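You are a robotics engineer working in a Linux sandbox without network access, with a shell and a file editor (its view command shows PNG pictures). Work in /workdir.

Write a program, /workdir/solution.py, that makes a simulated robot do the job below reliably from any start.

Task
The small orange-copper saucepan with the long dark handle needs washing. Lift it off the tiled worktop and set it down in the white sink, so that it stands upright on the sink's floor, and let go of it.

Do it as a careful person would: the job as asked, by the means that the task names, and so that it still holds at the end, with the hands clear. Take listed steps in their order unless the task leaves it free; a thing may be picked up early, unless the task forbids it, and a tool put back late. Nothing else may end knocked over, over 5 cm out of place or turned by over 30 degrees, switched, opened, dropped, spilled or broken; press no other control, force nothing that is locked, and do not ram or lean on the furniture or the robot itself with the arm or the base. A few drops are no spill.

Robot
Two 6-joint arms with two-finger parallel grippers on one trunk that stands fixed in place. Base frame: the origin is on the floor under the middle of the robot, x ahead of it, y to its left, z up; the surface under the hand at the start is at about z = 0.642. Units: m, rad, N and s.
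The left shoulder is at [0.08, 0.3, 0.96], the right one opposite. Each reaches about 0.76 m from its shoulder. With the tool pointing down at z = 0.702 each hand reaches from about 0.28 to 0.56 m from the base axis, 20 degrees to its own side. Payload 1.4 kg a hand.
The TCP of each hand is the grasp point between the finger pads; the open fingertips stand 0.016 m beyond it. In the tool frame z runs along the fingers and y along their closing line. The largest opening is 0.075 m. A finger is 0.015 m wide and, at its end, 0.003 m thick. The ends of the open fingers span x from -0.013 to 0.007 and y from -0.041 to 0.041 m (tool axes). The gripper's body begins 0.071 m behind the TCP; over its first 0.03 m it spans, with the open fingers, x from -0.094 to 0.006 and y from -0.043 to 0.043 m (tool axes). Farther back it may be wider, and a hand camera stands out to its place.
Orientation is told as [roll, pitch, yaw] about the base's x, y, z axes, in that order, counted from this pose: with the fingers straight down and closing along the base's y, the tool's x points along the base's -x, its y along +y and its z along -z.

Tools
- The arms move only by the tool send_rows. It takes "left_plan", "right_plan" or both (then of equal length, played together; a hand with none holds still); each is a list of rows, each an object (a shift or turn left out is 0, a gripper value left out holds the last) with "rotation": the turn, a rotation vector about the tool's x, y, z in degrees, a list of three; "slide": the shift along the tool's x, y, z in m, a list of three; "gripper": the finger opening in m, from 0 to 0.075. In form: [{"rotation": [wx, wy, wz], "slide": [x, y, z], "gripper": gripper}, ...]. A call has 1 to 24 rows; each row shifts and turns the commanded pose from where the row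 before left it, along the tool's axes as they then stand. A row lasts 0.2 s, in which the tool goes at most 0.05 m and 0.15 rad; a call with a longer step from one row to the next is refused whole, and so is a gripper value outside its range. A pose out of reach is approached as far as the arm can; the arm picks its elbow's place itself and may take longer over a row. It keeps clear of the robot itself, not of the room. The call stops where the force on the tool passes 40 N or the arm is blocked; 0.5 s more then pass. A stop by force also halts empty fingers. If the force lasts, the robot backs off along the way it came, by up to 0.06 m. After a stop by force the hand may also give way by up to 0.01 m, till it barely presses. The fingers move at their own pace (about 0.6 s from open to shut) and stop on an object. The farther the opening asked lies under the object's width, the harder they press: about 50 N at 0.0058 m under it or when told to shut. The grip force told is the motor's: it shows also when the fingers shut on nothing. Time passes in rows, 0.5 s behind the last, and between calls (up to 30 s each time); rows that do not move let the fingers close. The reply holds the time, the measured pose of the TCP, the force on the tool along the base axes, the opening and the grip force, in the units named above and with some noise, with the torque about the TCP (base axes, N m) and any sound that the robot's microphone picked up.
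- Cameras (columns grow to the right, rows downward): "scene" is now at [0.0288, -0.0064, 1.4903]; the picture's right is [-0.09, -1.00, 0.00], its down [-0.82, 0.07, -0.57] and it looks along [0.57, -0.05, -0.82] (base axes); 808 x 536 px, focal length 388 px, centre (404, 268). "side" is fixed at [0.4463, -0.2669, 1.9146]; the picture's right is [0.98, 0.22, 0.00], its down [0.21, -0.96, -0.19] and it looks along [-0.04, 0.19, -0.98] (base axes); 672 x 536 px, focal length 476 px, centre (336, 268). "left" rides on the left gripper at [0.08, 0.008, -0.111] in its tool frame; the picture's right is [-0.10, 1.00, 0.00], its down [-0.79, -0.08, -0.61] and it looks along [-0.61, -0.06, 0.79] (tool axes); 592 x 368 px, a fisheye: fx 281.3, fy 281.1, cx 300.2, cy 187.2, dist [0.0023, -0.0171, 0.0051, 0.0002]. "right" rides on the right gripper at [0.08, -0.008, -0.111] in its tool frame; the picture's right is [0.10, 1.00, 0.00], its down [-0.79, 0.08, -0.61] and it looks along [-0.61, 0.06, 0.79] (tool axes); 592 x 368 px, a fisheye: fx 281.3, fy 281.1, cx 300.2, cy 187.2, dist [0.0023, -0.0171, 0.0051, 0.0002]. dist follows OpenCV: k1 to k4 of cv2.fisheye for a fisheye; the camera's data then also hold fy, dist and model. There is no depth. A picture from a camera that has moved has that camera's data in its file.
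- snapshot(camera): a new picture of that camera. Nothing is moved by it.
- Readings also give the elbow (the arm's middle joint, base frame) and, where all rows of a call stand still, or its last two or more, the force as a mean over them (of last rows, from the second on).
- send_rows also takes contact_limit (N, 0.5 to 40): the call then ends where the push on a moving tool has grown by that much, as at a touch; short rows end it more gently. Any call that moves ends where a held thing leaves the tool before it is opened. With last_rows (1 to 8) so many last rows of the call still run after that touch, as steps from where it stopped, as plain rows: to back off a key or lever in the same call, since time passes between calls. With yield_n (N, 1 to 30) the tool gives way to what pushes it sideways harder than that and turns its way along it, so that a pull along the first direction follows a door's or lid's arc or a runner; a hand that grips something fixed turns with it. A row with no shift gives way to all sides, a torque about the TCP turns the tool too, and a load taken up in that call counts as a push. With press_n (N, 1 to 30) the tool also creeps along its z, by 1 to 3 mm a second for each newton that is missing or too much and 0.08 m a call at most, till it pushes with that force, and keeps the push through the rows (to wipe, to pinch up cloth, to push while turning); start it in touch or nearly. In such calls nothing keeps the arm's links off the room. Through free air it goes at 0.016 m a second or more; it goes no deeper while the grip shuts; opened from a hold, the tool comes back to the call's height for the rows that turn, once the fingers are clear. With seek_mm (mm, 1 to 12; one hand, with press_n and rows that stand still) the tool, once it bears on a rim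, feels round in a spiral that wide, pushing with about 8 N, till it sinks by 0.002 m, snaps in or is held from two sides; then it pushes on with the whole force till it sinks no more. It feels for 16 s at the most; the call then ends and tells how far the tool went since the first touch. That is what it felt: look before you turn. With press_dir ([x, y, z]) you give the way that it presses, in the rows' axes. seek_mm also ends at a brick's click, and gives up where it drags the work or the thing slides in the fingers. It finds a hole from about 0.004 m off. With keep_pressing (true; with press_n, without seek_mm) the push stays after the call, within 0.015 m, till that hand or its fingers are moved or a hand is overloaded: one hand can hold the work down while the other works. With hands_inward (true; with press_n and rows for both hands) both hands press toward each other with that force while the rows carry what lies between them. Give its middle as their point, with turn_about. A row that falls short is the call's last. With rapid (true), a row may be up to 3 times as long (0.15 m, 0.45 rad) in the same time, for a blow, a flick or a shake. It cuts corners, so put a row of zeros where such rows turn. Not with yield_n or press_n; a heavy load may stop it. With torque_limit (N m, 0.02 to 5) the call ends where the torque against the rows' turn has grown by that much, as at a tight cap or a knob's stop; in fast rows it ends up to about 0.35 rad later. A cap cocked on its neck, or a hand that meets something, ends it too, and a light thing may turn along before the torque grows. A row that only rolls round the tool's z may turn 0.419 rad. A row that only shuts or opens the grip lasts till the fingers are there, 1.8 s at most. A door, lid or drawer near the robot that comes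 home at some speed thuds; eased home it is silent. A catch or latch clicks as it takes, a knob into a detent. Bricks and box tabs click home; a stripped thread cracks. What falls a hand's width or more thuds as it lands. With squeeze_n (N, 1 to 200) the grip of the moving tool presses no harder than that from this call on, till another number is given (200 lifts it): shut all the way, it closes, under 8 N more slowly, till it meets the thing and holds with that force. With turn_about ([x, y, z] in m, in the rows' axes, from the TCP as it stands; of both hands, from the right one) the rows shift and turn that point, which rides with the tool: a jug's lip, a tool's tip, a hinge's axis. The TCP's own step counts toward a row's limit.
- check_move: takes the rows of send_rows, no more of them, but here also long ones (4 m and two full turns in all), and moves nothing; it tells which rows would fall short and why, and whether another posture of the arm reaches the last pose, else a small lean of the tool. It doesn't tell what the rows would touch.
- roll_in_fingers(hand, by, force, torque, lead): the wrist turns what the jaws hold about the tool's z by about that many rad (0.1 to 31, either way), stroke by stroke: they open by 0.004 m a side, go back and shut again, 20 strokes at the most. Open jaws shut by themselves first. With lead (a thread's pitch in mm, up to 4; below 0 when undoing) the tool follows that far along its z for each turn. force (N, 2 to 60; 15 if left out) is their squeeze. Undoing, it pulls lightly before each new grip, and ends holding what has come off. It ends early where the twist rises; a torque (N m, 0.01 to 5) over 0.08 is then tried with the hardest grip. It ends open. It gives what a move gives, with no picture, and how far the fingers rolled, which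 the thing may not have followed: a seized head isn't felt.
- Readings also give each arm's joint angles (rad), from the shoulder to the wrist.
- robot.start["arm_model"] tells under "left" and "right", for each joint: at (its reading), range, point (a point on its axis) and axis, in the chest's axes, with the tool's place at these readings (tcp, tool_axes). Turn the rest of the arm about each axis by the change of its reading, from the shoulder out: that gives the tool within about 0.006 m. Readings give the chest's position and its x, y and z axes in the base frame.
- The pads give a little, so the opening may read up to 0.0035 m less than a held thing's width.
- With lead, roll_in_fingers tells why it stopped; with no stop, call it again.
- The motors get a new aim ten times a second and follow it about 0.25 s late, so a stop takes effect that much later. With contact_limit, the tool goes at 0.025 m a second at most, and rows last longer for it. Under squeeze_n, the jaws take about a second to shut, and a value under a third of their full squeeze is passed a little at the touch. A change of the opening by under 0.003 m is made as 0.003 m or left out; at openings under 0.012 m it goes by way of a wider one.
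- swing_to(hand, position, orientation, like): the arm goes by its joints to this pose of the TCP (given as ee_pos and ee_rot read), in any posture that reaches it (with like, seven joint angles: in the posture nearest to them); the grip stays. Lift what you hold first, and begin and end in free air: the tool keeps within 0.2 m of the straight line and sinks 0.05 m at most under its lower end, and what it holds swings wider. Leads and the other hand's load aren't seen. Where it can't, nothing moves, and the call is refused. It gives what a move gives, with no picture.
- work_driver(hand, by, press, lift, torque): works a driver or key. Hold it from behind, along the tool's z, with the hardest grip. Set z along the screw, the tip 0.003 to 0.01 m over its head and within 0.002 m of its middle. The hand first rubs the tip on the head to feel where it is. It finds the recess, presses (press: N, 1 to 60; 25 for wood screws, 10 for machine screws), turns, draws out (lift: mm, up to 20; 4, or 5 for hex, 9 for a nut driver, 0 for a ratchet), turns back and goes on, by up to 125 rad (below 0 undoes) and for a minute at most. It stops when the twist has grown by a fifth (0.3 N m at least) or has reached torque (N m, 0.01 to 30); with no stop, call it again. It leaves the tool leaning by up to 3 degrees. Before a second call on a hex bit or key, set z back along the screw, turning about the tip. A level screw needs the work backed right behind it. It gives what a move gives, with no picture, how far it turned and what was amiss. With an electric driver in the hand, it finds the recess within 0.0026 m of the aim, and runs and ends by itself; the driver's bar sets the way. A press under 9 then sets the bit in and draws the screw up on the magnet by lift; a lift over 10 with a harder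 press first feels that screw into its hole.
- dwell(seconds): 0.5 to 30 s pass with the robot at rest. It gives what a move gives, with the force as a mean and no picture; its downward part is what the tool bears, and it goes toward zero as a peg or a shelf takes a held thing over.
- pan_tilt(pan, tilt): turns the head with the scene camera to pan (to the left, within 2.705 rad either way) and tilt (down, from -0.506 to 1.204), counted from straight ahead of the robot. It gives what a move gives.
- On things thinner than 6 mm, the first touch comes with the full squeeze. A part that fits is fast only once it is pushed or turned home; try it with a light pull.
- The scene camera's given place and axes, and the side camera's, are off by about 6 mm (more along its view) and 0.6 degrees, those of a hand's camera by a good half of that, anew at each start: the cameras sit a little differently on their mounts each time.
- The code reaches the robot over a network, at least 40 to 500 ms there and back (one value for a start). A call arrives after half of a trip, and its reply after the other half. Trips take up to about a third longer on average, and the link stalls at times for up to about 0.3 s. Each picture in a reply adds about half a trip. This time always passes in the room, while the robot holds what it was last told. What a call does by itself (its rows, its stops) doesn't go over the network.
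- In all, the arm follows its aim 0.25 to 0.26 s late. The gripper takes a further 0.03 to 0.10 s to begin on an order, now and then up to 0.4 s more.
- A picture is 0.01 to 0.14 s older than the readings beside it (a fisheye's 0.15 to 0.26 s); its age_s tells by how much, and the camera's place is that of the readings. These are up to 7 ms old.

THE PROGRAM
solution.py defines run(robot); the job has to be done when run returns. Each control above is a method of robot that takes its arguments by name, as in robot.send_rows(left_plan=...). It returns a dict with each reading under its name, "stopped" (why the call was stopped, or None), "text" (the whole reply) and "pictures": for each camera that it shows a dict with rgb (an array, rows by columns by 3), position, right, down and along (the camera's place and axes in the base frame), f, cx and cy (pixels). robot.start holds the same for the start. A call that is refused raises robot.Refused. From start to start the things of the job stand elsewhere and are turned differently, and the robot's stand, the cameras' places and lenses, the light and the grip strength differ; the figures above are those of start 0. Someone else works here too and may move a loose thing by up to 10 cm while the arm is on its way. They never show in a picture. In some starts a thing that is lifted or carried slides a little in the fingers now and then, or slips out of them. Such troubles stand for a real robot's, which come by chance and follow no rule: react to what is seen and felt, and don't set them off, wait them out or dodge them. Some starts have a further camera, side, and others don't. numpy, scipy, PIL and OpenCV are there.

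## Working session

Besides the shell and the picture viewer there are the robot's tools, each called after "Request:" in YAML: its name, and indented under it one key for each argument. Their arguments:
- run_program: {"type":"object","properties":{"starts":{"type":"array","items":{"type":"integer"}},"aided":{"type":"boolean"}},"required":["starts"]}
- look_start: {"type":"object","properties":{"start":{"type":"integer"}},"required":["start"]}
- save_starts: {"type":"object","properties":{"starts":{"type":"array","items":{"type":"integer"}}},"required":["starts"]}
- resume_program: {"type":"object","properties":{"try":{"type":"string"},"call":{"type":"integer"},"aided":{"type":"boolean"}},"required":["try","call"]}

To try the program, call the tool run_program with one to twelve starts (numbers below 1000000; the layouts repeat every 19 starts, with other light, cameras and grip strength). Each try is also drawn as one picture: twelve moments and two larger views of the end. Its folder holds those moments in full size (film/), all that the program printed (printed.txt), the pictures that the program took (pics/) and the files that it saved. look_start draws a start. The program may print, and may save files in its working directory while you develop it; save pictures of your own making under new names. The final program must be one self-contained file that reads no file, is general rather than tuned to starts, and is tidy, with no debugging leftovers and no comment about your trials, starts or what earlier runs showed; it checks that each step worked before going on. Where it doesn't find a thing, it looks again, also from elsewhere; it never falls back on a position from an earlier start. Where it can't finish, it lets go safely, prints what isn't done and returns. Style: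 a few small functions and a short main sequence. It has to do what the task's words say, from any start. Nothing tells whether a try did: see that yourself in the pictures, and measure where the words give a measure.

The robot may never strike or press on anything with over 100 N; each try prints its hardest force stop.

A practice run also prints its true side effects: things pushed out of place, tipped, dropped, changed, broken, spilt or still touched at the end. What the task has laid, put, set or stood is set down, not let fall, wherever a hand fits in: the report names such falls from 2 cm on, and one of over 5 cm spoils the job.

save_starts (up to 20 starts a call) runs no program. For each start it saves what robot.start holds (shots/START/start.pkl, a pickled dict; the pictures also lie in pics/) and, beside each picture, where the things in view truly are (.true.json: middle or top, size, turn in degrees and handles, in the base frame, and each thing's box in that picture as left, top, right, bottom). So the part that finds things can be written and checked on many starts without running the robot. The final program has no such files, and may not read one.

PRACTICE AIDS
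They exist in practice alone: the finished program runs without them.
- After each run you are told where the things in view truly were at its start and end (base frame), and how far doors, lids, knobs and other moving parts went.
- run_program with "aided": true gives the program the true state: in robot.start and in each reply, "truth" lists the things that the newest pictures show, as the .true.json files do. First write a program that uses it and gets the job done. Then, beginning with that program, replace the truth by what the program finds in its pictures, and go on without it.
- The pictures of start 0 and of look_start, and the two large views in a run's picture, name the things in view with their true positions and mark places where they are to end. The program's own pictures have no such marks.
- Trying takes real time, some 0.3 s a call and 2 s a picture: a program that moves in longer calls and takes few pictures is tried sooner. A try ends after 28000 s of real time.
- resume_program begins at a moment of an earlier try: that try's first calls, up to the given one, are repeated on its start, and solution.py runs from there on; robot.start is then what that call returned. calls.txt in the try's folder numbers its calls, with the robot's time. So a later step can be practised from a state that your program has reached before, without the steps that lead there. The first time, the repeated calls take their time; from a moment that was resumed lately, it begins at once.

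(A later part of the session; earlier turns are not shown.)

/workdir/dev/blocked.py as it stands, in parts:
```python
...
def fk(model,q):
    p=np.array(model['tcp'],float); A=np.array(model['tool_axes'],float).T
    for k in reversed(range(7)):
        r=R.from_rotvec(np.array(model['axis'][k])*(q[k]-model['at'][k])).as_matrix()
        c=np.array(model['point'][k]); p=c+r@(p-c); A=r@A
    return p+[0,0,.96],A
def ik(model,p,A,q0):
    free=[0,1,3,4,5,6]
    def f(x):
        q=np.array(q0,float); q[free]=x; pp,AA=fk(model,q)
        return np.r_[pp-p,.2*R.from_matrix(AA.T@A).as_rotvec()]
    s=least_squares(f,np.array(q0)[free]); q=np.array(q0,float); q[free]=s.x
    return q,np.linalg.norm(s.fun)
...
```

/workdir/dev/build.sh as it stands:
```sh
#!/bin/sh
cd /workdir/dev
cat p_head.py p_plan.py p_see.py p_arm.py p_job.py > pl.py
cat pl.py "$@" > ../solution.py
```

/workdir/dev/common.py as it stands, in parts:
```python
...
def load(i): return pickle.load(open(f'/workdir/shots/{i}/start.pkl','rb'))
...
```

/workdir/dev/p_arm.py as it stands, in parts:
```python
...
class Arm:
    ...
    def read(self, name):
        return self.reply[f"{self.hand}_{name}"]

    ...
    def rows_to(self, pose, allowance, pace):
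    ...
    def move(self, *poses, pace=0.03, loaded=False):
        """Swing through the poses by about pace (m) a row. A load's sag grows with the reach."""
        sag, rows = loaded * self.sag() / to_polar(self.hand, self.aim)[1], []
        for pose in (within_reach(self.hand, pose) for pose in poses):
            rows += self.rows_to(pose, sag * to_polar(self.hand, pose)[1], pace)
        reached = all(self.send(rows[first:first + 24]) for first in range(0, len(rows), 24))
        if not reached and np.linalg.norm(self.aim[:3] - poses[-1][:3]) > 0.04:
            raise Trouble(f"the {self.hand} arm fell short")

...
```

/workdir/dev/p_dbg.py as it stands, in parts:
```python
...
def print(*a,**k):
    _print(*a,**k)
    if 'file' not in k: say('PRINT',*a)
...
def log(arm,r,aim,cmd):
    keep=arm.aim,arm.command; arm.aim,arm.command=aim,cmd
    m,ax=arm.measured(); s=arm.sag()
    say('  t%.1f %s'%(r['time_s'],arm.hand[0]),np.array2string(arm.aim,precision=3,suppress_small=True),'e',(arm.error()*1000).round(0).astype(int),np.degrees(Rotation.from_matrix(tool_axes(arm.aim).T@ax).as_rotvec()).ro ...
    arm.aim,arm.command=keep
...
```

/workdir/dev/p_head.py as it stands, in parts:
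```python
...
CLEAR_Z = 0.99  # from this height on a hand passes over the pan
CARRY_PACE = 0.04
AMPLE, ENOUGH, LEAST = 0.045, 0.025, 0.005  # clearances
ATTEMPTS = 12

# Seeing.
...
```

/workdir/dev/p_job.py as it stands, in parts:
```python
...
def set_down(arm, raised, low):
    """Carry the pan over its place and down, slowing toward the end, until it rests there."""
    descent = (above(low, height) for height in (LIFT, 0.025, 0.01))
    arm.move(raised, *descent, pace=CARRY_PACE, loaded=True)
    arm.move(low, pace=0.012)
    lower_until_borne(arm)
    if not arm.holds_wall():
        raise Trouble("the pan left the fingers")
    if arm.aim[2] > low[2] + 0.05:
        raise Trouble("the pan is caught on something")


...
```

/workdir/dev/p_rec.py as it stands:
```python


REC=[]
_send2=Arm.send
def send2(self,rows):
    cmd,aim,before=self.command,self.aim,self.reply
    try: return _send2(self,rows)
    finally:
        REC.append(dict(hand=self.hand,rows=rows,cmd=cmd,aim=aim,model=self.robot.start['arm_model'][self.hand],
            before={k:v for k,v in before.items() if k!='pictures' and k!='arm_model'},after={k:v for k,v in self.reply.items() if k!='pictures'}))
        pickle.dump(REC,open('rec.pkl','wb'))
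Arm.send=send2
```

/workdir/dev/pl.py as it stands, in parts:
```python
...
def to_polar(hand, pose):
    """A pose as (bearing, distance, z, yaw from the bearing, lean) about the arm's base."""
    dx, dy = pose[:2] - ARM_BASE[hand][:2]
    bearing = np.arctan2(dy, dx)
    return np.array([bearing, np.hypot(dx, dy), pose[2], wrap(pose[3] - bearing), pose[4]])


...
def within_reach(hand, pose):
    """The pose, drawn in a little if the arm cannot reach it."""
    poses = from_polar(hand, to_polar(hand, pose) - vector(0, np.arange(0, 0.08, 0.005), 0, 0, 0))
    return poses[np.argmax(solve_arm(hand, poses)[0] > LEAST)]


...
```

```bash
cd /workdir; grep -n -E "t(9[0-9]|1[0-2][0-9])\.|PLAN" runs/044_start206/log.txt | cut -c1-235 | head -40; echo; grep -E "t(12[4-9]|13[0-4])\." runs/044_start445/log.txt | cut -c1-235; python3 - <<'EOF'
import pickle
r=pickle.load(open('/workdir/runs/044_start206/rec.pkl','rb'))
for x in r:
    if x['after']['stopped'] and 'blocked' in x['after']['stopped']: print(x['after']['text'][-900:])
EOF
```

```text
8:PLAN [ 0.592  0.357 -2.173] (np.float64(0.025), 'left', -1, array([35., 70.]), array([-0.14,  0.42]), -30, 0.86) sink [ 0.512 -0.205  0.005]
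17:PLAN [ 0.628  0.382 -2.147] (np.float64(0.023), 'left', -1, array([ 35., 130.]), array([-0.14,  0.42]), -80, 0.86) sink [ 0.512 -0.205  0.005]
44:PLAN [ 0.367  0.208 -1.361] (np.float64(0.04), 'left', 1, array([45., 90.]), array([0.04, 0.12]), -110, 0.642) sink [ 0.512 -0.205  0.005]
45:  t93.4 l [ 0.329  0.275  1.06  -0.091  0.5  ] e [ 0  0 -2] [ 0  0 -1] sag [0 0 2] [0 0 1] Fz -4.6 gap 0.0751 0.0 PAN [0.371 0.208] -79 tilt 1 pitch 1 low 0.861  
46:  t95.0 l [0.297 0.261 1.003 0.209 0.785] e [-1  0 -1] [0 1 0] sag [1 0 1] [ 0 -1  0] Fz 3.7 gap 0.0751 0.2 PAN [0.371 0.208] -79 tilt 1 pitch 1 low 0.861  
48:  t96.6 l [0.303 0.263 1.01  0.209 0.785] e [-4  1 -5] [ 0  0 -1] sag [ 4 -1  5] [0 0 1] Fz -3.6 gap 0.0751 0.2 PAN [0.371 0.208] -79 tilt 1 pitch 1 low 0.861  
50:  t99.5 l [0.352 0.275 0.925 0.209 0.785] e [ 0 -2  2] [ 0  0 -1] sag [ 0  2 -2] [0 0 1] Fz 2.2 gap 0.0751 0.1 PAN [0.371 0.208] -79 tilt 1 pitch 1 low 0.861  
52:  t101.5 l [0.355 0.275 0.905 0.209 0.785] e [0 0 1] [ 0  0 -1] sag [ 0  0 -1] [0 0 1] Fz 2.5 gap 0.0751 0.0 PAN [0.371 0.208] -79 tilt 1 pitch 1 low 0.861  
53:  t103.1 l [0.355 0.275 0.905 0.209 0.785] e [ 3 -1  3] [ 0 -1  0] sag [-3  1 -3] [0 1 0] Fz 1.3 gap 0.0092 55.1 PAN [0.366 0.21 ] -82 tilt 2 pitch 1 low 0.860  
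54:  t104.0 l [0.359 0.273 0.929 0.209 0.785] e [-18   6 -21] [-2  4  2] sag [18 -6 21] [ 2 -4 -2] Fz -7.3 gap 0.0074 54.8 PAN [0.353 0.215] -76 tilt 1 pitch 1 low 0.860  
55:  t105.4 l [0.362 0.27  0.953 0.209 0.785] e [-16   8 -16] [-3  4  3] sag [ 32 -13  38] [ 4 -9 -5] Fz -7.7 gap 0.0074 55.0 PAN [0.358 0.215] -77 tilt 2 pitch -2 low 0.885  
56:  t106.4 l [0.362 0.27  0.953 0.209 0.785] e [-6  5 -4] [-1  1  1] sag [ 35 -16  46] [  5 -10  -6] Fz -11.4 gap 0.0074 54.8 PAN [0.366 0.21 ] -77 tilt 4 pitch 1 low 0.895  
58:  t112.2 l [ 0.574 -0.022  0.7   -0.344  0.785] e [-6 -7 -4] [ 2 -2 -4] sag [ 47 -53  98] [ 10 -18  -8] Fz 1.5 gap 0.0078 54.8 PAN [ 0.544 -0.082] -108 tilt 7 pitch 4 low 0.643 stopped in row 20 (left hand): the arm was blocked; the
59:  t114.6 l [ 0.569 -0.029  0.825 -0.248  0.815] e [-19  25 -37] [-1  4  1] sag [ 19 -25  37] [ 1 -4 -1] Fz -11.9 gap 0.0078 55.1 PAN [ 0.531 -0.059] -104 tilt 1 pitch -1 low 0.731  
60:  t117.5 l [ 0.569 -0.029  0.953 -0.248  0.815] e [-5 15 -5] [0 1 0] sag [ 21 -38  45] [ 2 -5 -1] Fz -9.4 gap 0.007 55.1 PAN [ 0.545 -0.073] -104 tilt 8 pitch 0 low 0.885  
61:  t120.9 l [0.358 0.274 0.918 0.217 0.803] e [11 -1 -1] [ 4 -3 -4] sag [  7 -11  23] [-3  1  3] Fz 7.1 gap 0.0063 54.6 PAN [0.381 0.212] -80 tilt 13 pitch 6 low 0.861  
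62:  t122.3 l [0.358 0.274 0.908 0.217 0.803] e [21 -3  7] [ 7 -8 -6] sag [-21   3  -7] [-7  8  6] Fz 16.9 gap 0.0067 54.9 PAN [0.387 0.209] -84 tilt 18 pitch 9 low 0.862  
63:  t123.1 l [0.358 0.274 0.908 0.217 0.803] e [21 -3  7] [ 7 -8 -6] sag [-21   3  -7] [-7  8  6] Fz 16.2 gap 0.0067 55.2 PAN [0.387 0.209] -84 tilt 18 pitch 9 low 0.862  
65:  t123.8 l [0.358 0.274 0.908 0.217 0.803] e [21 -3  7] [ 7 -8 -6] sag [-21   3  -7] [-7  8  6] Fz 16.1 gap 0.0067 55.0 PAN [0.387 0.209] -84 tilt 18 pitch 9 low 0.862  
66:  t125.2 l [0.358 0.274 0.908 0.217 0.803] e [27 -5  7] [ 8 -9 -7] sag [-27   5  -7] [-8  9  7] Fz 5.8 gap 0.0218 0.5 PAN [0.392 0.204] -80 tilt 1 pitch 1 low 0.861  
67:  t126.2 l [0.358 0.274 0.928 0.217 0.803] e [ 12  -3 -15] [ 7 -6 -7] sag [-12   3  15] [-7  6  7] Fz -1.2 gap 0.0218 1.2 PAN [0.385 0.212] -73 tilt 1 pitch 1 low 0.861  
68:  t127.7 l [0.358 0.274 0.928 0.217 0.803] e [  4   2 -22] [ 6 -3 -6] sag [-4 -2 22] [-6  3  6] Fz 0.0 gap 0.0747 0.1 PAN [0.385 0.212] -73 tilt 1 pitch 1 low 0.861  
69:  t129.5 l [0.312 0.264 1.004 0.217 0.803] e [ -5  12 -32] [ 5 -2 -5] sag [  5 -12  32] [-5  2  5] Fz -3.2 gap 0.0747 0.0 PAN [0.385 0.212] -73 tilt 1 pitch 1 low 0.861  
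73:PLAN [ 0.38   0.216 -1.283] (np.float64(0.04), 'left', 1, array([45., 80.]), array([0.04, 0.12]), -100, 0.642) sink [ 0.512 -0.205  0.005]

  t124.1 r [0.37  0.266 0.907 1.047 0.908] e [1 4 5] [ 0 -1  0] sag [-1 -4 -5] [0 1 0] Fz 2.0 gap 0.075 0.1 PAN [0.438 0.226] -89 tilt 0 pitch 0 low 0.860  
  t125.8 r [0.37  0.266 0.907 1.047 0.908] e [4 4 8] [ 0 -1  1] sag [-4 -4 -8] [ 0  1 -1] Fz 0.7 gap 0.0103 56.0 PAN [0.432 0.221] -93 tilt 4 pitch -1 low 0.861  
  t126.9 r [0.373 0.263 0.933 1.047 0.908] e [ -7  -2 -19] [-1  3  2] sag [ 7  2 19] [ 1 -3 -2] Fz -4.5 gap 0.01 55.8 PAN [0.424 0.214] -92 tilt 2 pitch 1 low 0.861  
  t128.4 r [0.375 0.26  0.96  1.047 0.908] e [-13  -8 -32] [-1  6  1] sag [19 10 52] [ 3 -9 -2] Fz -5.8 gap 0.0081 56.0 PAN [0.419 0.21 ] -86 tilt 2 pitch 1 low 0.871  
  t130.1 r [0.375 0.26  0.96  1.047 0.908] e [-20  -9 -46] [-3  7  2] sag [ 35  14 100] [  5 -16  -5] Fz -3.0 gap 0.0079 56.1 PAN [0.414 0.211] -85 tilt 1 pitch 1 low 0.862 stopped in row 3 (right hand): the arm was blocked; the comman
  t131.2 r [0.356 0.251 0.913 0.996 0.778] e [-1  2 -1] [-1  0  0] sag [ 1 -2  1] [1 0 0] Fz -4.5 gap 0.0078 55.8 PAN [0.411 0.209] -88 tilt 4 pitch 2 low 0.860  
  t132.0 r [0.356 0.251 0.905 0.996 0.778] e [0 5 8] [-1 -1  0] sag [ 0 -5 -8] [1 1 0] Fz 0.3 gap 0.0078 55.8 PAN [0.413 0.212] -88 tilt 4 pitch 1 low 0.860  
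  t133.4 r [0.356 0.251 0.905 0.996 0.778] e [12  8 14] [ 1 -4 -1] sag [-12  -8 -14] [-1  4  1] Fz 0.7 gap 0.0219 0.6 PAN [0.415 0.212] -89 tilt 1 pitch 1 low 0.861  
  t134.3 r [0.356 0.251 0.925 0.996 0.778] e [11  6  5] [ 1 -4 -1] sag [-11  -6  -5] [-1  4  1] Fz -2.7 gap 0.0217 0.1 PAN [0.415 0.212] -89 tilt 1 pitch 1 low 0.861  
, -0.0294, 0.6964]
left_ee_rot: [-0.098, -0.815, -0.248]
left_contact_force: [-1.3, 1.2, 1.5]
left_moment: [0.69, 0.45, -0.08]
left_finger_gap: 0.0078
left_gripper_force: 54.8
left_joint angles: [0.602, 1.21, 0.0, 1.29, -0.166, 1.731, 0.243]
left_elbow: [0.28, 0.149, 1.0531]
right_ee_pos: [0.1671, -0.546, 1.0621]
right_ee_rot: [-0.001, -0.499, -1.152]
right_contact_force: [0.1, -1.1, 0.7]
right_moment: [0.01, -0.01, -0.03]
right_finger_gap: 0.0751
right_gripper_force: 0.1
right_joint angles: [-1.159, -0.26, 0.0, 1.752, 1.148, 1.569, -0.007]
right_elbow: [0.0409, -0.2562, 1.2149]
left joints allow a turn about the tool's z of: [2.269, -1.745]
chest position: [-0.0001, 0.0001, 0.96]
chest axes: [[1.0, 0.0, 0.0001], [0.0, 1.0, 0.0], [-0.0001, 0.0, 1.0]]
head pan, tilt: [0.0, 0.948]
stops so far: 1
stopped in row 20 (left hand): the arm was blocked; the commanded pose is now the measured one
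```

```bash
cd /workdir; grep -E " (128\.4|130\.1) s" runs/044_start445/calls.txt; grep -E " (106\.4|106\.[5-9]|107\.[0-9]|112\.2) s" runs/044_start206/calls.txt; grep -E " (190\.7|192\.3) s" runs/044_start312/calls.txt
python3 - <<'EOF'
import pickle,numpy as np
r=pickle.load(open('/workdir/runs/044_start445/rec.pkl','rb'))
k=[i for i,x in enumerate(r) if x['after']['time_s']==130.1][0]
rows=r[k]['rows']; print(rows); 
p,A=r[k-1]['cmd']
open('/workdir/dev/p_probe6.py','w').write(f'''

ROWS={rows!r}
CMD=(np.array({p.tolist()!r}),np.array({A.tolist()!r}))
def run(robot):
    p,A=CMD
    def go(rows):
        nonlocal p,A
        for row in rows:
            p=p+A@np.array(row.get("slide",[0,0,0])); A=A@Rotation.from_rotvec(row.get("rotation",[0,0,0]),degrees=True).as_matrix()
        r=robot.send_rows(right_plan=rows)
        M=Rotation.from_euler("xyz",r["right_ee_rot"]).as_matrix()@np.diag([-1,1,-1])
        print(len(rows),r["time_s"],r["right_ee_pos"],"d %.3f a %.3f"%(np.linalg.norm(p-r["right_ee_pos"]),Rotation.from_matrix(M.T@A).magnitude()),r["right_contact_force"],r["right_joint angles"],(r["stopped"] or "")[:50],"OOR"*("out of reach" in r["text"]))
        return r["stopped"]
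    if go(ROWS+[{{}}]*3): return
    for _ in range(3):
        if go(ROWS[:1]+[{{}}]*3): return
    for _ in range(3):
        if go(ROWS[:1]): return
    go(ROWS[:2])
''')
EOF
cd dev; ./build.sh p_probe6.py
```

```text
76 128.4 s send_rows
77 130.1 s send_rows
57 106.4 s send_rows
58 106.4 s snapshot
59 112.2 s send_rows
98 190.7 s send_rows
99 192.3 s send_rows
[{'slide': [-0.010735947584482788, -0.0027448608305437167, -0.004280399520308356], 'rotation': [0.4522518467003604, -1.92729565405642, -0.15643754598479268]}, {'slide': [-0.010865884727058663, -0.0028066231995056167, -0.00389513374398669], 'rotation': [0.45237203136451337, -1.9272403151263298, -0.1567716774894627]}, {'slide': [-0.010982598257241542, -0.0028657342422085063, -0.0035052466878009348], 'rotation': [0.45248646786706237, -1.927186092618137, -0.15710792973849436]}]
```

Request:
resume_program:
  try: "044_start445"
  call: 76
  aided: true

```text
start 445: the program ran to its end; ended at 135 s after 4 calls; force stops 0; side effects: milk pan is still touched; picture: runs/045_start445/film.png
truly, at the start (base frame, m): small copper saucepan middle [0.446, 0.359, 0.915], turned 157.0 degrees; kitchen sink inside top [0.568, -0.2, 0.642], turned -90.0 degrees; toaster browning dial middle [0.592, 0.52, 0.898], turned to 100.0 degrees (shut 0.0, open 250.0); odds and ends drawer middle [0.523, 0.489, 0.68], slid to 0.0 (shut 0.0, open 0.328); toaster lever middle [0.701, 0.55, 0.986], slid to -0.0 (shut 0.0, open 0.076)
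truly, at the end (base frame, m): small copper saucepan middle [0.422, 0.121, 0.927], turned -87.0 degrees; kitchen sink inside top [0.568, -0.2, 0.642], turned -90.0 degrees; toaster browning dial middle [0.592, 0.52, 0.898], turned to 100.0 degrees (shut 0.0, open 250.0); odds and ends drawer middle [0.523, 0.489, 0.68], slid to 0.0 (shut 0.0, open 0.328); toaster cancel button middle [0.595, 0.58, 0.898], slid to -0.0 (shut 0.0, open 0.002)
truly, parts that move: toaster browning dial turns from 0 (shut) to 250 (open) degrees: 100 at the start, 100 to 100 on the way, 100 at the end; odds and ends drawer slides from 0 (shut) to 328 (open) mm: 0 at the start, 0 to 0 on the way, 0 at the end; toaster lever slides from 0 (shut) to 76 (open) mm: -0 at the start, -0 to -0 on the way, -0 at the end; second tap spout turns from 0 (shut) to 60 (open) degrees: 0 at the start, 0 to 0 on the way, 0 at the end; second cold tap turns from 0 (shut) to 85 (open) degrees: 0 at the start, 0 to 0 on the way, 0 at the end; toaster cancel button slides from 0 (shut) to 2 (open) mm: -0 at the start, -0 to -0 on the way, -0 at the end
6 130.1 [0.3712, 0.2581, 0.9398] d 0.076 a 0.204 [4.3, 7.9, -6.6] [1.063, 0.932, 0.0, 0.834, 0.506, 1.576, 0.012]  
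4 131.5 [0.3746, 0.2598, 0.9546] d 0.073 a 0.198 [5.6, 9.8, -5.7] [1.059, 0.906, 0.0, 0.852, 0.475, 1.578, 0.009]  
4 132.9 [0.3768, 0.2606, 0.9636] d 0.075 a 0.205 [5.5, 9.7, -6.6] [1.059, 0.888, 0.0, 0.864, 0.454, 1.581, 0.007]  
4 134.7 [0.3614, 0.2483, 0.9265] d 0.128 a 0.362 [-0.5, 0.7, -5.9] [1.061, 0.901, 0.0, 0.918, 0.499, 1.553, 0.047] stopped in row 4 (right hand): the arm was blocked
```

```bash
cd /workdir; python3 - <<'EOF'
import sys; sys.path.insert(0,'dev')
from blocked import *
r=pickle.load(open('/workdir/runs/044_start445/rec.pkl','rb'))
k=[i for i,x in enumerate(r) if x['after']['time_s']==130.1][0]
rows=r[k]['rows']; p,A=r[k-1]['cmd']; model=r[k]['model']
b=r[k]['before']
Q=[b['right_joint angles'],[1.063,0.932,0,0.834,0.506,1.576,0.012],[1.059,0.906,0,0.852,0.475,1.578,0.009],[1.059,0.888,0,0.864,0.454,1.581,0.007],[1.059,0.888,0,0.864,0.454,1.581,0.007]]
P=[b['right_ee_pos'],[0.3712,0.2581,0.9398],[0.3746,0.2598,0.9546],[0.3768,0.2606,0.9636],[0.3768,0.2606,0.9636]]
for rs,q,pm in zip([[],rows,rows[:1],rows[:1],rows[:1]],Q,P):
    for row in rs: p=p+A@row['slide']; A=A@R.from_rotvec(row['rotation'],degrees=True).as_matrix()
    q=np.array(q); off=fk(model,q)[0]-pm
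    qc,res=ik(model,p+off,A,q); print(off.round(4),(qc-q).round(3),qc.round(3),round(np.linalg.norm(p-pm),3))
EOF
grep -n -B3 -A3 "t.* r .*-6 -5 -9" runs/013_start66/log.txt | cut -c1-220
```

```text
[ 0.0006 -0.0002  0.0007] [-0.004 -0.057  0.    -0.008 -0.086  0.042 -0.049] [ 1.062  0.887  0.     0.816  0.479  1.606 -0.026] 0.056
[-0.0001  0.0003  0.0003] [-0.006 -0.091  0.     0.005 -0.105  0.047 -0.053] [ 1.057  0.841  0.     0.839  0.401  1.623 -0.041] 0.076
[ 0.0006 -0.0003 -0.0008] [-0.005 -0.087  0.     0.01  -0.109  0.048 -0.056] [ 1.054  0.819  0.     0.862  0.366  1.626 -0.047] 0.073
[-0.0002  0.0002 -0.0001] [-0.004 -0.088  0.     0.009 -0.115  0.052 -0.058] [ 1.055  0.8    0.     0.873  0.339  1.633 -0.051] 0.075
[-0.0002  0.0002 -0.0001] [-0.006 -0.109  0.     0.026 -0.145  0.057 -0.064] [ 1.053  0.779  0.     0.89   0.309  1.638 -0.057] 0.087
52-  t116.1 r [0.33  0.279 0.933 1.178 0.908] e [ -2   2 -20] [-1  0  1] sag [ 2 -2 20] [ 1  0 -1] Fz -2.5 gap 0.008 51.9 PAN [0.38  0.261] -22 tilt 0 pitch 0 low 0.860  
53-  t117.6 r [0.324 0.262 0.957 1.178 0.908] e [-13 -15 -39] [-1  8  1] sag [15 13 58] [ 2 -8 -2] Fz -5.2 gap 0.0074 51.9 PAN [0.363 0.228] -20 tilt 1 pitch -1 low 0.860  
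54-  t118.8 r [0.324 0.262 0.957 1.178 0.908] e [-13 -15 -24] [-1  5  1] sag [23 21 84] [  3 -13  -3] Fz -9.3 gap 0.0076 51.8 PAN [0.362 0.228] -20 tilt 4 pitch -2 low 0.871  
55:  t119.9 r [0.324 0.262 0.957 1.178 0.908] e [-6 -5 -9] [0 1 0] sag [24 20 96] [  3 -15  -3] Fz -9.2 gap 0.0076 52.2 PAN [0.37  0.237] -20 tilt 7 pitch -2 low 0.886  
56-  t120.8 r [0.324 0.262 0.957 1.178 0.908] e [-2  0  4] [ 0 -1  0] sag [24 18 92] [  4 -14  -3] Fz -9.0 gap 0.0076 51.8 PAN [0.373 0.243] -20 tilt 9 pitch -1 low 0.897  
57-    fit right UP sunk 13 [0.388 0.239 0.896] [6. 2.] 0.80 around [0.384 0.237 0.893] PAN [0.373 0.243] -20 tilt 9 pitch -1 low 0.897
58-  t127.5 r [ 0.6   -0.104  0.704 -0.519  0.908] e [  1 -18  55] [ 1 -9 -3] sag [14 -7 30] [ 2 -4  0] Fz -4.4 gap 0.0076 51.4 PAN [ 0.561 -0.175] -116 tilt 16 pitch -1 low 0.692  
```

```bash
cd /workdir; python3 - <<'EOF'
import re,glob,numpy as np
np.set_printoptions(suppress=True,linewidth=200)
L=[];C=[]
for f in sorted(glob.glob('runs/*/log.txt')):
    if int(f[5:8])<12: continue
    prev=None;up=False
    for l in open(f):
        m=re.match(r'\s+t([\d.]+) (\w) \[(.*?)\] e \[(.*?)\] \[(.*?)\] sag \[(.*?)\] \[(.*?)\] Fz (\S+) gap (\S+) (\S+) (.*)',l)
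        if m:
            aim=np.array(m[3].split(),float); base=np.array([.06,.3 if m[2]=='l' else -.3])
            cur=dict(h=m[2],aim=aim,r=np.linalg.norm(aim[:2]-base),e=np.array(m[4].split(),float),er=np.array(m[5].split(),float),s=np.array(m[6].split(),float),a=np.array(m[7].split(),float),gap=float(m[9]),rest=m[11],f=f[5:-8])
            if up and .001<cur['gap']<.014 and np.linalg.norm(aim[:2]-prev['aim'][:2])>.03: C.append((prev,cur))
            up=False; prev=cur
        elif 'UP sunk' in l and prev: L.append(prev); up=True
X=np.array([[p['r'],p['s'][2],np.linalg.norm(p['s']),np.linalg.norm(p['a'])] for p in L])
for lo,hi in [(0.2,.35),(.35,.42),(.42,.5),(.5,.56),(.56,.6),(.6,.7)]:
    k=(X[:,0]>lo)&(X[:,0]<=hi); print(lo,hi,k.sum(),X[k].mean(0).round(2),X[k].std(0).round(2))
print('carries with reach growth')
for p,c in sorted(C,key=lambda x:-x[1]['r']/x[0]['r']):
    k=c['r']/p['r']
    if k>1.08 or k<.8: print(p['f'],p['h'],'%.2f->%.2f'%(p['r'],c['r']),'z',c['aim'][2],'sag0',p['s'],p['a'],'e',c['e'],c['er'],'sag',c['s'],c['a'],c['rest'][18:48])
EOF
```

```text
0.2 0.35 4 [ 0.32 35.25 45.17  9.86] [ 0.02 12.48 14.96  2.87]
0.35 0.42 15 [ 0.39 28.4  34.79  7.26] [0.02 3.98 5.12 1.44]
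0.42 0.5 12 [ 0.46 28.92 31.91  5.8 ] [ 0.02 10.9  11.59  2.23]
0.5 0.56 16 [ 0.54 50.69 54.91  9.66] [ 0.01  9.32 10.94  2.8 ]
0.56 0.6 15 [ 0.58 54.67 57.49  9.44] [ 0.01 11.81 12.63  2.19]
0.6 0.7 7 [ 0.62 76.43 79.63 13.04] [0.01 9.45 9.78 1.19]
carries with reach growth
044_start206 l 0.30->0.61 z 0.7 sag0 [ 35. -16.  46.] [  5. -10.  -6.] e [-6. -7. -4.] [ 2. -2. -4.] sag [ 47. -53.  98.] [ 10. -18.  -8.] ] -108 tilt 7 pitch 4 low 0.64
013_start62 l 0.35->0.45 z 0.901 sag0 [28.  2. 31.] [-6. -7.  3.] e [13. 18. 26.] [-5. -5.  1.] sag [-2. 15. 14.] [-3. -3.  3.] 127 tilt 8 pitch 6 low 0.894  
013_start66 l 0.34->0.42 z 0.912 sag0 [18. -3. 26.] [-4. -4.  5.] e [-4. 11. 17.] [-5.  0.  5.] sag [ 6. 10. 16.] [-1. -4.  1.] -22 tilt 9 pitch -9 low 0.881 
012_start43 l 0.36->0.44 z 0.902 sag0 [25.  6. 22.] [-5. -6.  2.] e [ 9. 12. 13.] [-3. -3.  1.] sag [ 7. 15. 15.] [-3. -4.  1.] 105 tilt 5 pitch 5 low 0.882  
015_start106 l 0.42->0.49 z 0.9 sag0 [14. -9. 34.] [ 6. -2. -3.] e [-10.  -7.  20.] [ 3.  2. -2.] sag [ 12. -12.  19.] [ 4. -4. -1.] 130 tilt 8 pitch -4 low 0.887 
012_start53 l 0.42->0.47 z 0.894 sag0 [20.  2. 34.] [-6. -5.  3.] e [ 0. 16. 18.] [-6. -2.  3.] sag [ 8.  5. 20.] [-1. -4.  0.] -117 tilt 12 pitch -12 low 0.8
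044_start445 l 0.40->0.44 z 0.908 sag0 [13.  1. 28.] [-5. -1.  4.] e [-2.  5. 12.] [-5.  1.  3.] sag [-4.  8. 19.] [ 0. -3.  1.] -93 tilt 10 pitch -8 low 0.881
013_start65 l 0.40->0.43 z 0.9 sag0 [15.  4. 30.] [-6. -1.  4.] e [-5. -1. 43.] [-3.  0.  2.] sag [ -7.  12. -10.] [-3. -1.  2.] -84 tilt 5 pitch -5 low 0.861 
044_start415 l 0.48->0.39 z 0.909 sag0 [16. -5. 42.] [-5. -5.  6.] e [ 0.  2. 20.] [-3.  0.  3.] sag [ 1. 11. 14.] [ 0. -4.  1.] -16 tilt 8 pitch -7 low 0.887 
012_start46 r 0.62->0.49 z 0.713 sag0 [12. 16. 76.] [ -4. -10.   8.] e [-20.  -4.  42.] [ 0. -4. -3.] sag [31. -6. 18.] [-3. -4.  9.] ] 81 tilt 11 pitch -11 low 0.6
012_start55 r 0.59->0.46 z 0.696 sag0 [17.  6. 55.] [ 0. -8.  1.] e [-31.  -1.  17.] [-4.  0.  8.] sag [37. 12. 26.] [ 4. -6. -7.] ] -81 tilt 8 pitch -8 low 0.65
013_start67 l 0.40->0.29 z 0.909 sag0 [ 24. -14.  36.] [ 5. -7. -1.] e [-5. 13. 12.] [-2. -3.  4.] sag [24. -7. 15.] [ 6. -2. -4.] -41 tilt 7 pitch -5 low 0.874 
012_start47 l 0.41->0.30 z 0.897 sag0 [11. -8. 27.] [ 2. -5. -1.] e [-14.   8.  21.] [-3. -2.  4.] sag [22. -5. -1.] [ 5. -2. -4.] -45 tilt 9 pitch -4 low 0.861 
013_start58 l 0.54->0.38 z 0.921 sag0 [  4. -10.  42.] [ 0. -6.  0.] e [-13.   9.  13.] [-4.  0.  5.] sag [21. -8. 17.] [ 4. -4. -5.] -114 tilt 11 pitch -11 low 0.8
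044_start206 l 0.57->0.39 z 0.917 sag0 [11.  2. 47.] [-1. -8.  1.] e [ 6. -1. 15.] [-1. -3.  0.] sag [-2.  7. 17.] [ 1. -3.  1.] -80 tilt 5 pitch -5 low 0.882 
```

```bash
cd /workdir; python3 - <<'EOF'
import pickle,numpy as np
r=pickle.load(open('/workdir/runs/044_start206/rec.pkl','rb'))
k=[i for i,x in enumerate(r) if x['after']['time_s']==112.2][0]
rows=r[k]['rows']
p,A=r[k-1]['cmd']
open('/workdir/dev/p_probe6.py','w').write(f'''

ROWS={rows!r}
CMD=(np.array({p.tolist()!r}),np.array({A.tolist()!r}))
def run(robot):
    p,A=CMD
    def go(rows):
        nonlocal p,A
        for row in rows:
            p=p+A@np.array(row.get("slide",[0,0,0])); A=A@Rotation.from_rotvec(row.get("rotation",[0,0,0]),degrees=True).as_matrix()
        r=robot.send_rows(left_plan=rows)
        M=Rotation.from_euler("xyz",r["left_ee_rot"]).as_matrix()@np.diag([-1,1,-1])
        t = r.get("truth"); t = t["things"] if isinstance(t, dict) else t
        print(len(rows),r["time_s"],r["left_ee_pos"],(p-r["left_ee_pos"]).round(3),"a %.3f"%(Rotation.from_matrix(M.T@A).magnitude()),r["left_contact_force"],r["left_joint angles"],(r["stopped"] or "")[:50],"OOR"*("out of reach" in r["text"]),[(x['centre'], x['tilt']) for x in t or [] if 'saucepan' in x['name']])
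        return r["stopped"]
    for a,b in ((0,5),(5,11),(11,15),(15,18),(18,19),(19,20)):
        if go(ROWS[a:b]): return
''')
EOF
cd dev; ./build.sh p_probe6.py
```

```text
(no output)
```

Request:
resume_program:
  try: "044_start206"
  call: 58
  aided: true

```text
start 206: the program ran to its end; ended at 112 s after 3 calls; force stops 0; side effects: milk pan is still touched; picture: runs/046_start206/film.png
truly, at the start (base frame, m): small copper saucepan middle [0.546, 0.284, 0.915], turned -124.0 degrees; kitchen sink inside top [0.518, -0.2, 0.642], turned -90.0 degrees; toaster browning dial middle [0.542, 0.52, 0.898], turned to 100.0 degrees (shut 0.0, open 250.0); odds and ends drawer middle [0.473, 0.489, 0.68], slid to 0.0 (shut 0.0, open 0.328); toaster lever middle [0.651, 0.55, 0.986], slid to -0.0 (shut 0.0, open 0.076); second cold tap middle [0.795, -0.29, 0.976], turned to 0.0 degrees (shut 0.0, open 85.0); toaster middle [0.682, 0.55, 0.955], turned -90.0 degrees; kettle switch middle [0.573, 0.863, 0.898], turned to 0.0 degrees (shut 0.0, open 14.0); second tap spout middle [0.717, -0.2, 1.142], turned to 0.0 degrees (shut 0.0, open 60.0)
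truly, at the end (base frame, m): small copper saucepan middle [0.519, -0.165, 0.828], turned -107.0 degrees; kitchen sink inside top [0.518, -0.2, 0.642], turned -90.0 degrees; plug middle [0.792, 0.059, 0.885], turned -90.0 degrees; second hot tap middle [0.795, -0.11, 0.976], turned to 0.0 degrees (shut 0.0, open 85.0); second cold tap middle [0.795, -0.29, 0.976], turned to 0.0 degrees (shut 0.0, open 85.0); second tap spout middle [0.717, -0.2, 1.142], turned to 0.0 degrees (shut 0.0, open 60.0)
truly, parts that move: toaster browning dial turns from 0 (shut) to 250 (open) degrees: 100 at the start, 100 to 100 on the way, 100 at the end; odds and ends drawer slides from 0 (shut) to 328 (open) mm: 0 at the start, 0 to 0 on the way, 0 at the end; toaster lever slides from 0 (shut) to 76 (open) mm: -0 at the start, -0 to -0 on the way, -0 at the end; second cold tap turns from 0 (shut) to 85 (open) degrees: 0 at the start, 0 to 0 on the way, 0 at the end; kettle switch turns from 0 (shut) to 14 (open) degrees: 0 at the start, 0 to 0 on the way, 0 at the end; second tap spout turns from 0 (shut) to 60 (open) degrees: 0 at the start, 0 to 0 on the way, 0 at the end; second hot tap turns from 0 (shut) to 85 (open) degrees: 0 at the start, 0 to 0 on the way, 0 at the end; toaster cancel button slides from 0 (shut) to 2 (open) mm: -0 at the start, -0 to -0 on the way, -0 at the end
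5 108.0 [0.4833, 0.1705, 0.964] [ 0.028 -0.023  0.053] a 0.218 [-8.5, 2.5, -9.2] [0.351, 0.124, 0.0, 1.943, 0.257, 1.787, 0.281]   [([0.48, 0.024, 0.983], 9)]
6 109.8 [0.5935, -0.0226, 0.9717] [ 0.013 -0.023  0.071] a 0.227 [-9.4, 5.5, -9.2] [0.562, 0.771, 0.0, 1.038, 0.405, 1.71, 0.281]   [([0.547, -0.161, 0.998], 16)]
4 111.6 [0.5693, -0.0289, 0.8188] [ 0.046 -0.054  0.12 ] a 0.439 [0.0, -0.3, -6.7] [0.606, 0.963, 0.0, 1.204, 0.22, 1.749, 0.234] stopped in row 4 (left hand): the arm was blocked;  [([0.52, -0.165, 0.83], 5)]
```

```bash
cd /workdir/dev; cp p_arm.py p_arm_v4.bak; cp p_job.py p_job_v4.bak; cp p_head.py p_head_v4.bak
python3 - <<'EOF'
def sub(f,a,b):
    s=open(f).read(); assert s.count(a)==1,(f,a,s.count(a)); open(f,'w').write(s.replace(a,b))
sub('p_head.py',"CARRY_PACE = 0.04\n","""CARRY_PACE = 0.04
SAG_GROWTH = 1.3  # a load's sag grows with the reach, by this factor at the most
EASED = 0.75  # this part of the sag, with the joints' friction, holds a load at rest
""")
sub('p_arm.py','''        """Swing through the poses by about pace (m) a row. A load's sag grows with the reach."""
        sag, rows = loaded * self.sag() / to_polar(self.hand, self.aim)[1], []
        for pose in (within_reach(self.hand, pose) for pose in poses):
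            rows += self.rows_to(pose, sag * to_polar(self.hand, pose)[1], pace)
''','''        """Swing through the poses by about pace (m) a row; with a load, ease off at the end."""
        sag, reach, rows = loaded * self.sag() / EASED, to_polar(self.hand, self.aim)[1], []
        for pose in (within_reach(self.hand, pose) for pose in poses):
            growth = min(to_polar(self.hand, pose)[1] / reach, SAG_GROWTH)
            rows += self.rows_to(pose, growth * sag, pace)
        if loaded:
            rows += self.rows_to(self.aim, EASED * self.allowance, 0.015)
''')
sub('p_job.py','''    arm.move(raised, *descent, pace=CARRY_PACE, loaded=True)
''','''    try:
        arm.move(raised, *descent, pace=CARRY_PACE, loaded=True)
    except Trouble:
        if np.linalg.norm((arm.aim - low)[:3]) > 0.05:
            raise
''')
EOF
./build.sh p_dbg.py p_rec.py; python3 - <<'EOF'
import pickle,glob
for f in sorted(glob.glob('/workdir/runs/044*/rec.pkl')):
    print(f[14:26],[len(r['rows']) for r in pickle.load(open(f,'rb')) if len(r['rows'])>7 and .001<r['before'][r['hand']+'_finger_gap']<.014])
EOF
```

```text
044_start206 [11, 20, 9, 12, 14, 20]
044_start312 [19, 8, 16, 20]
044_start407 [8, 21]
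044_start415 [17, 19, 8]
044_start445 [18, 21]
```

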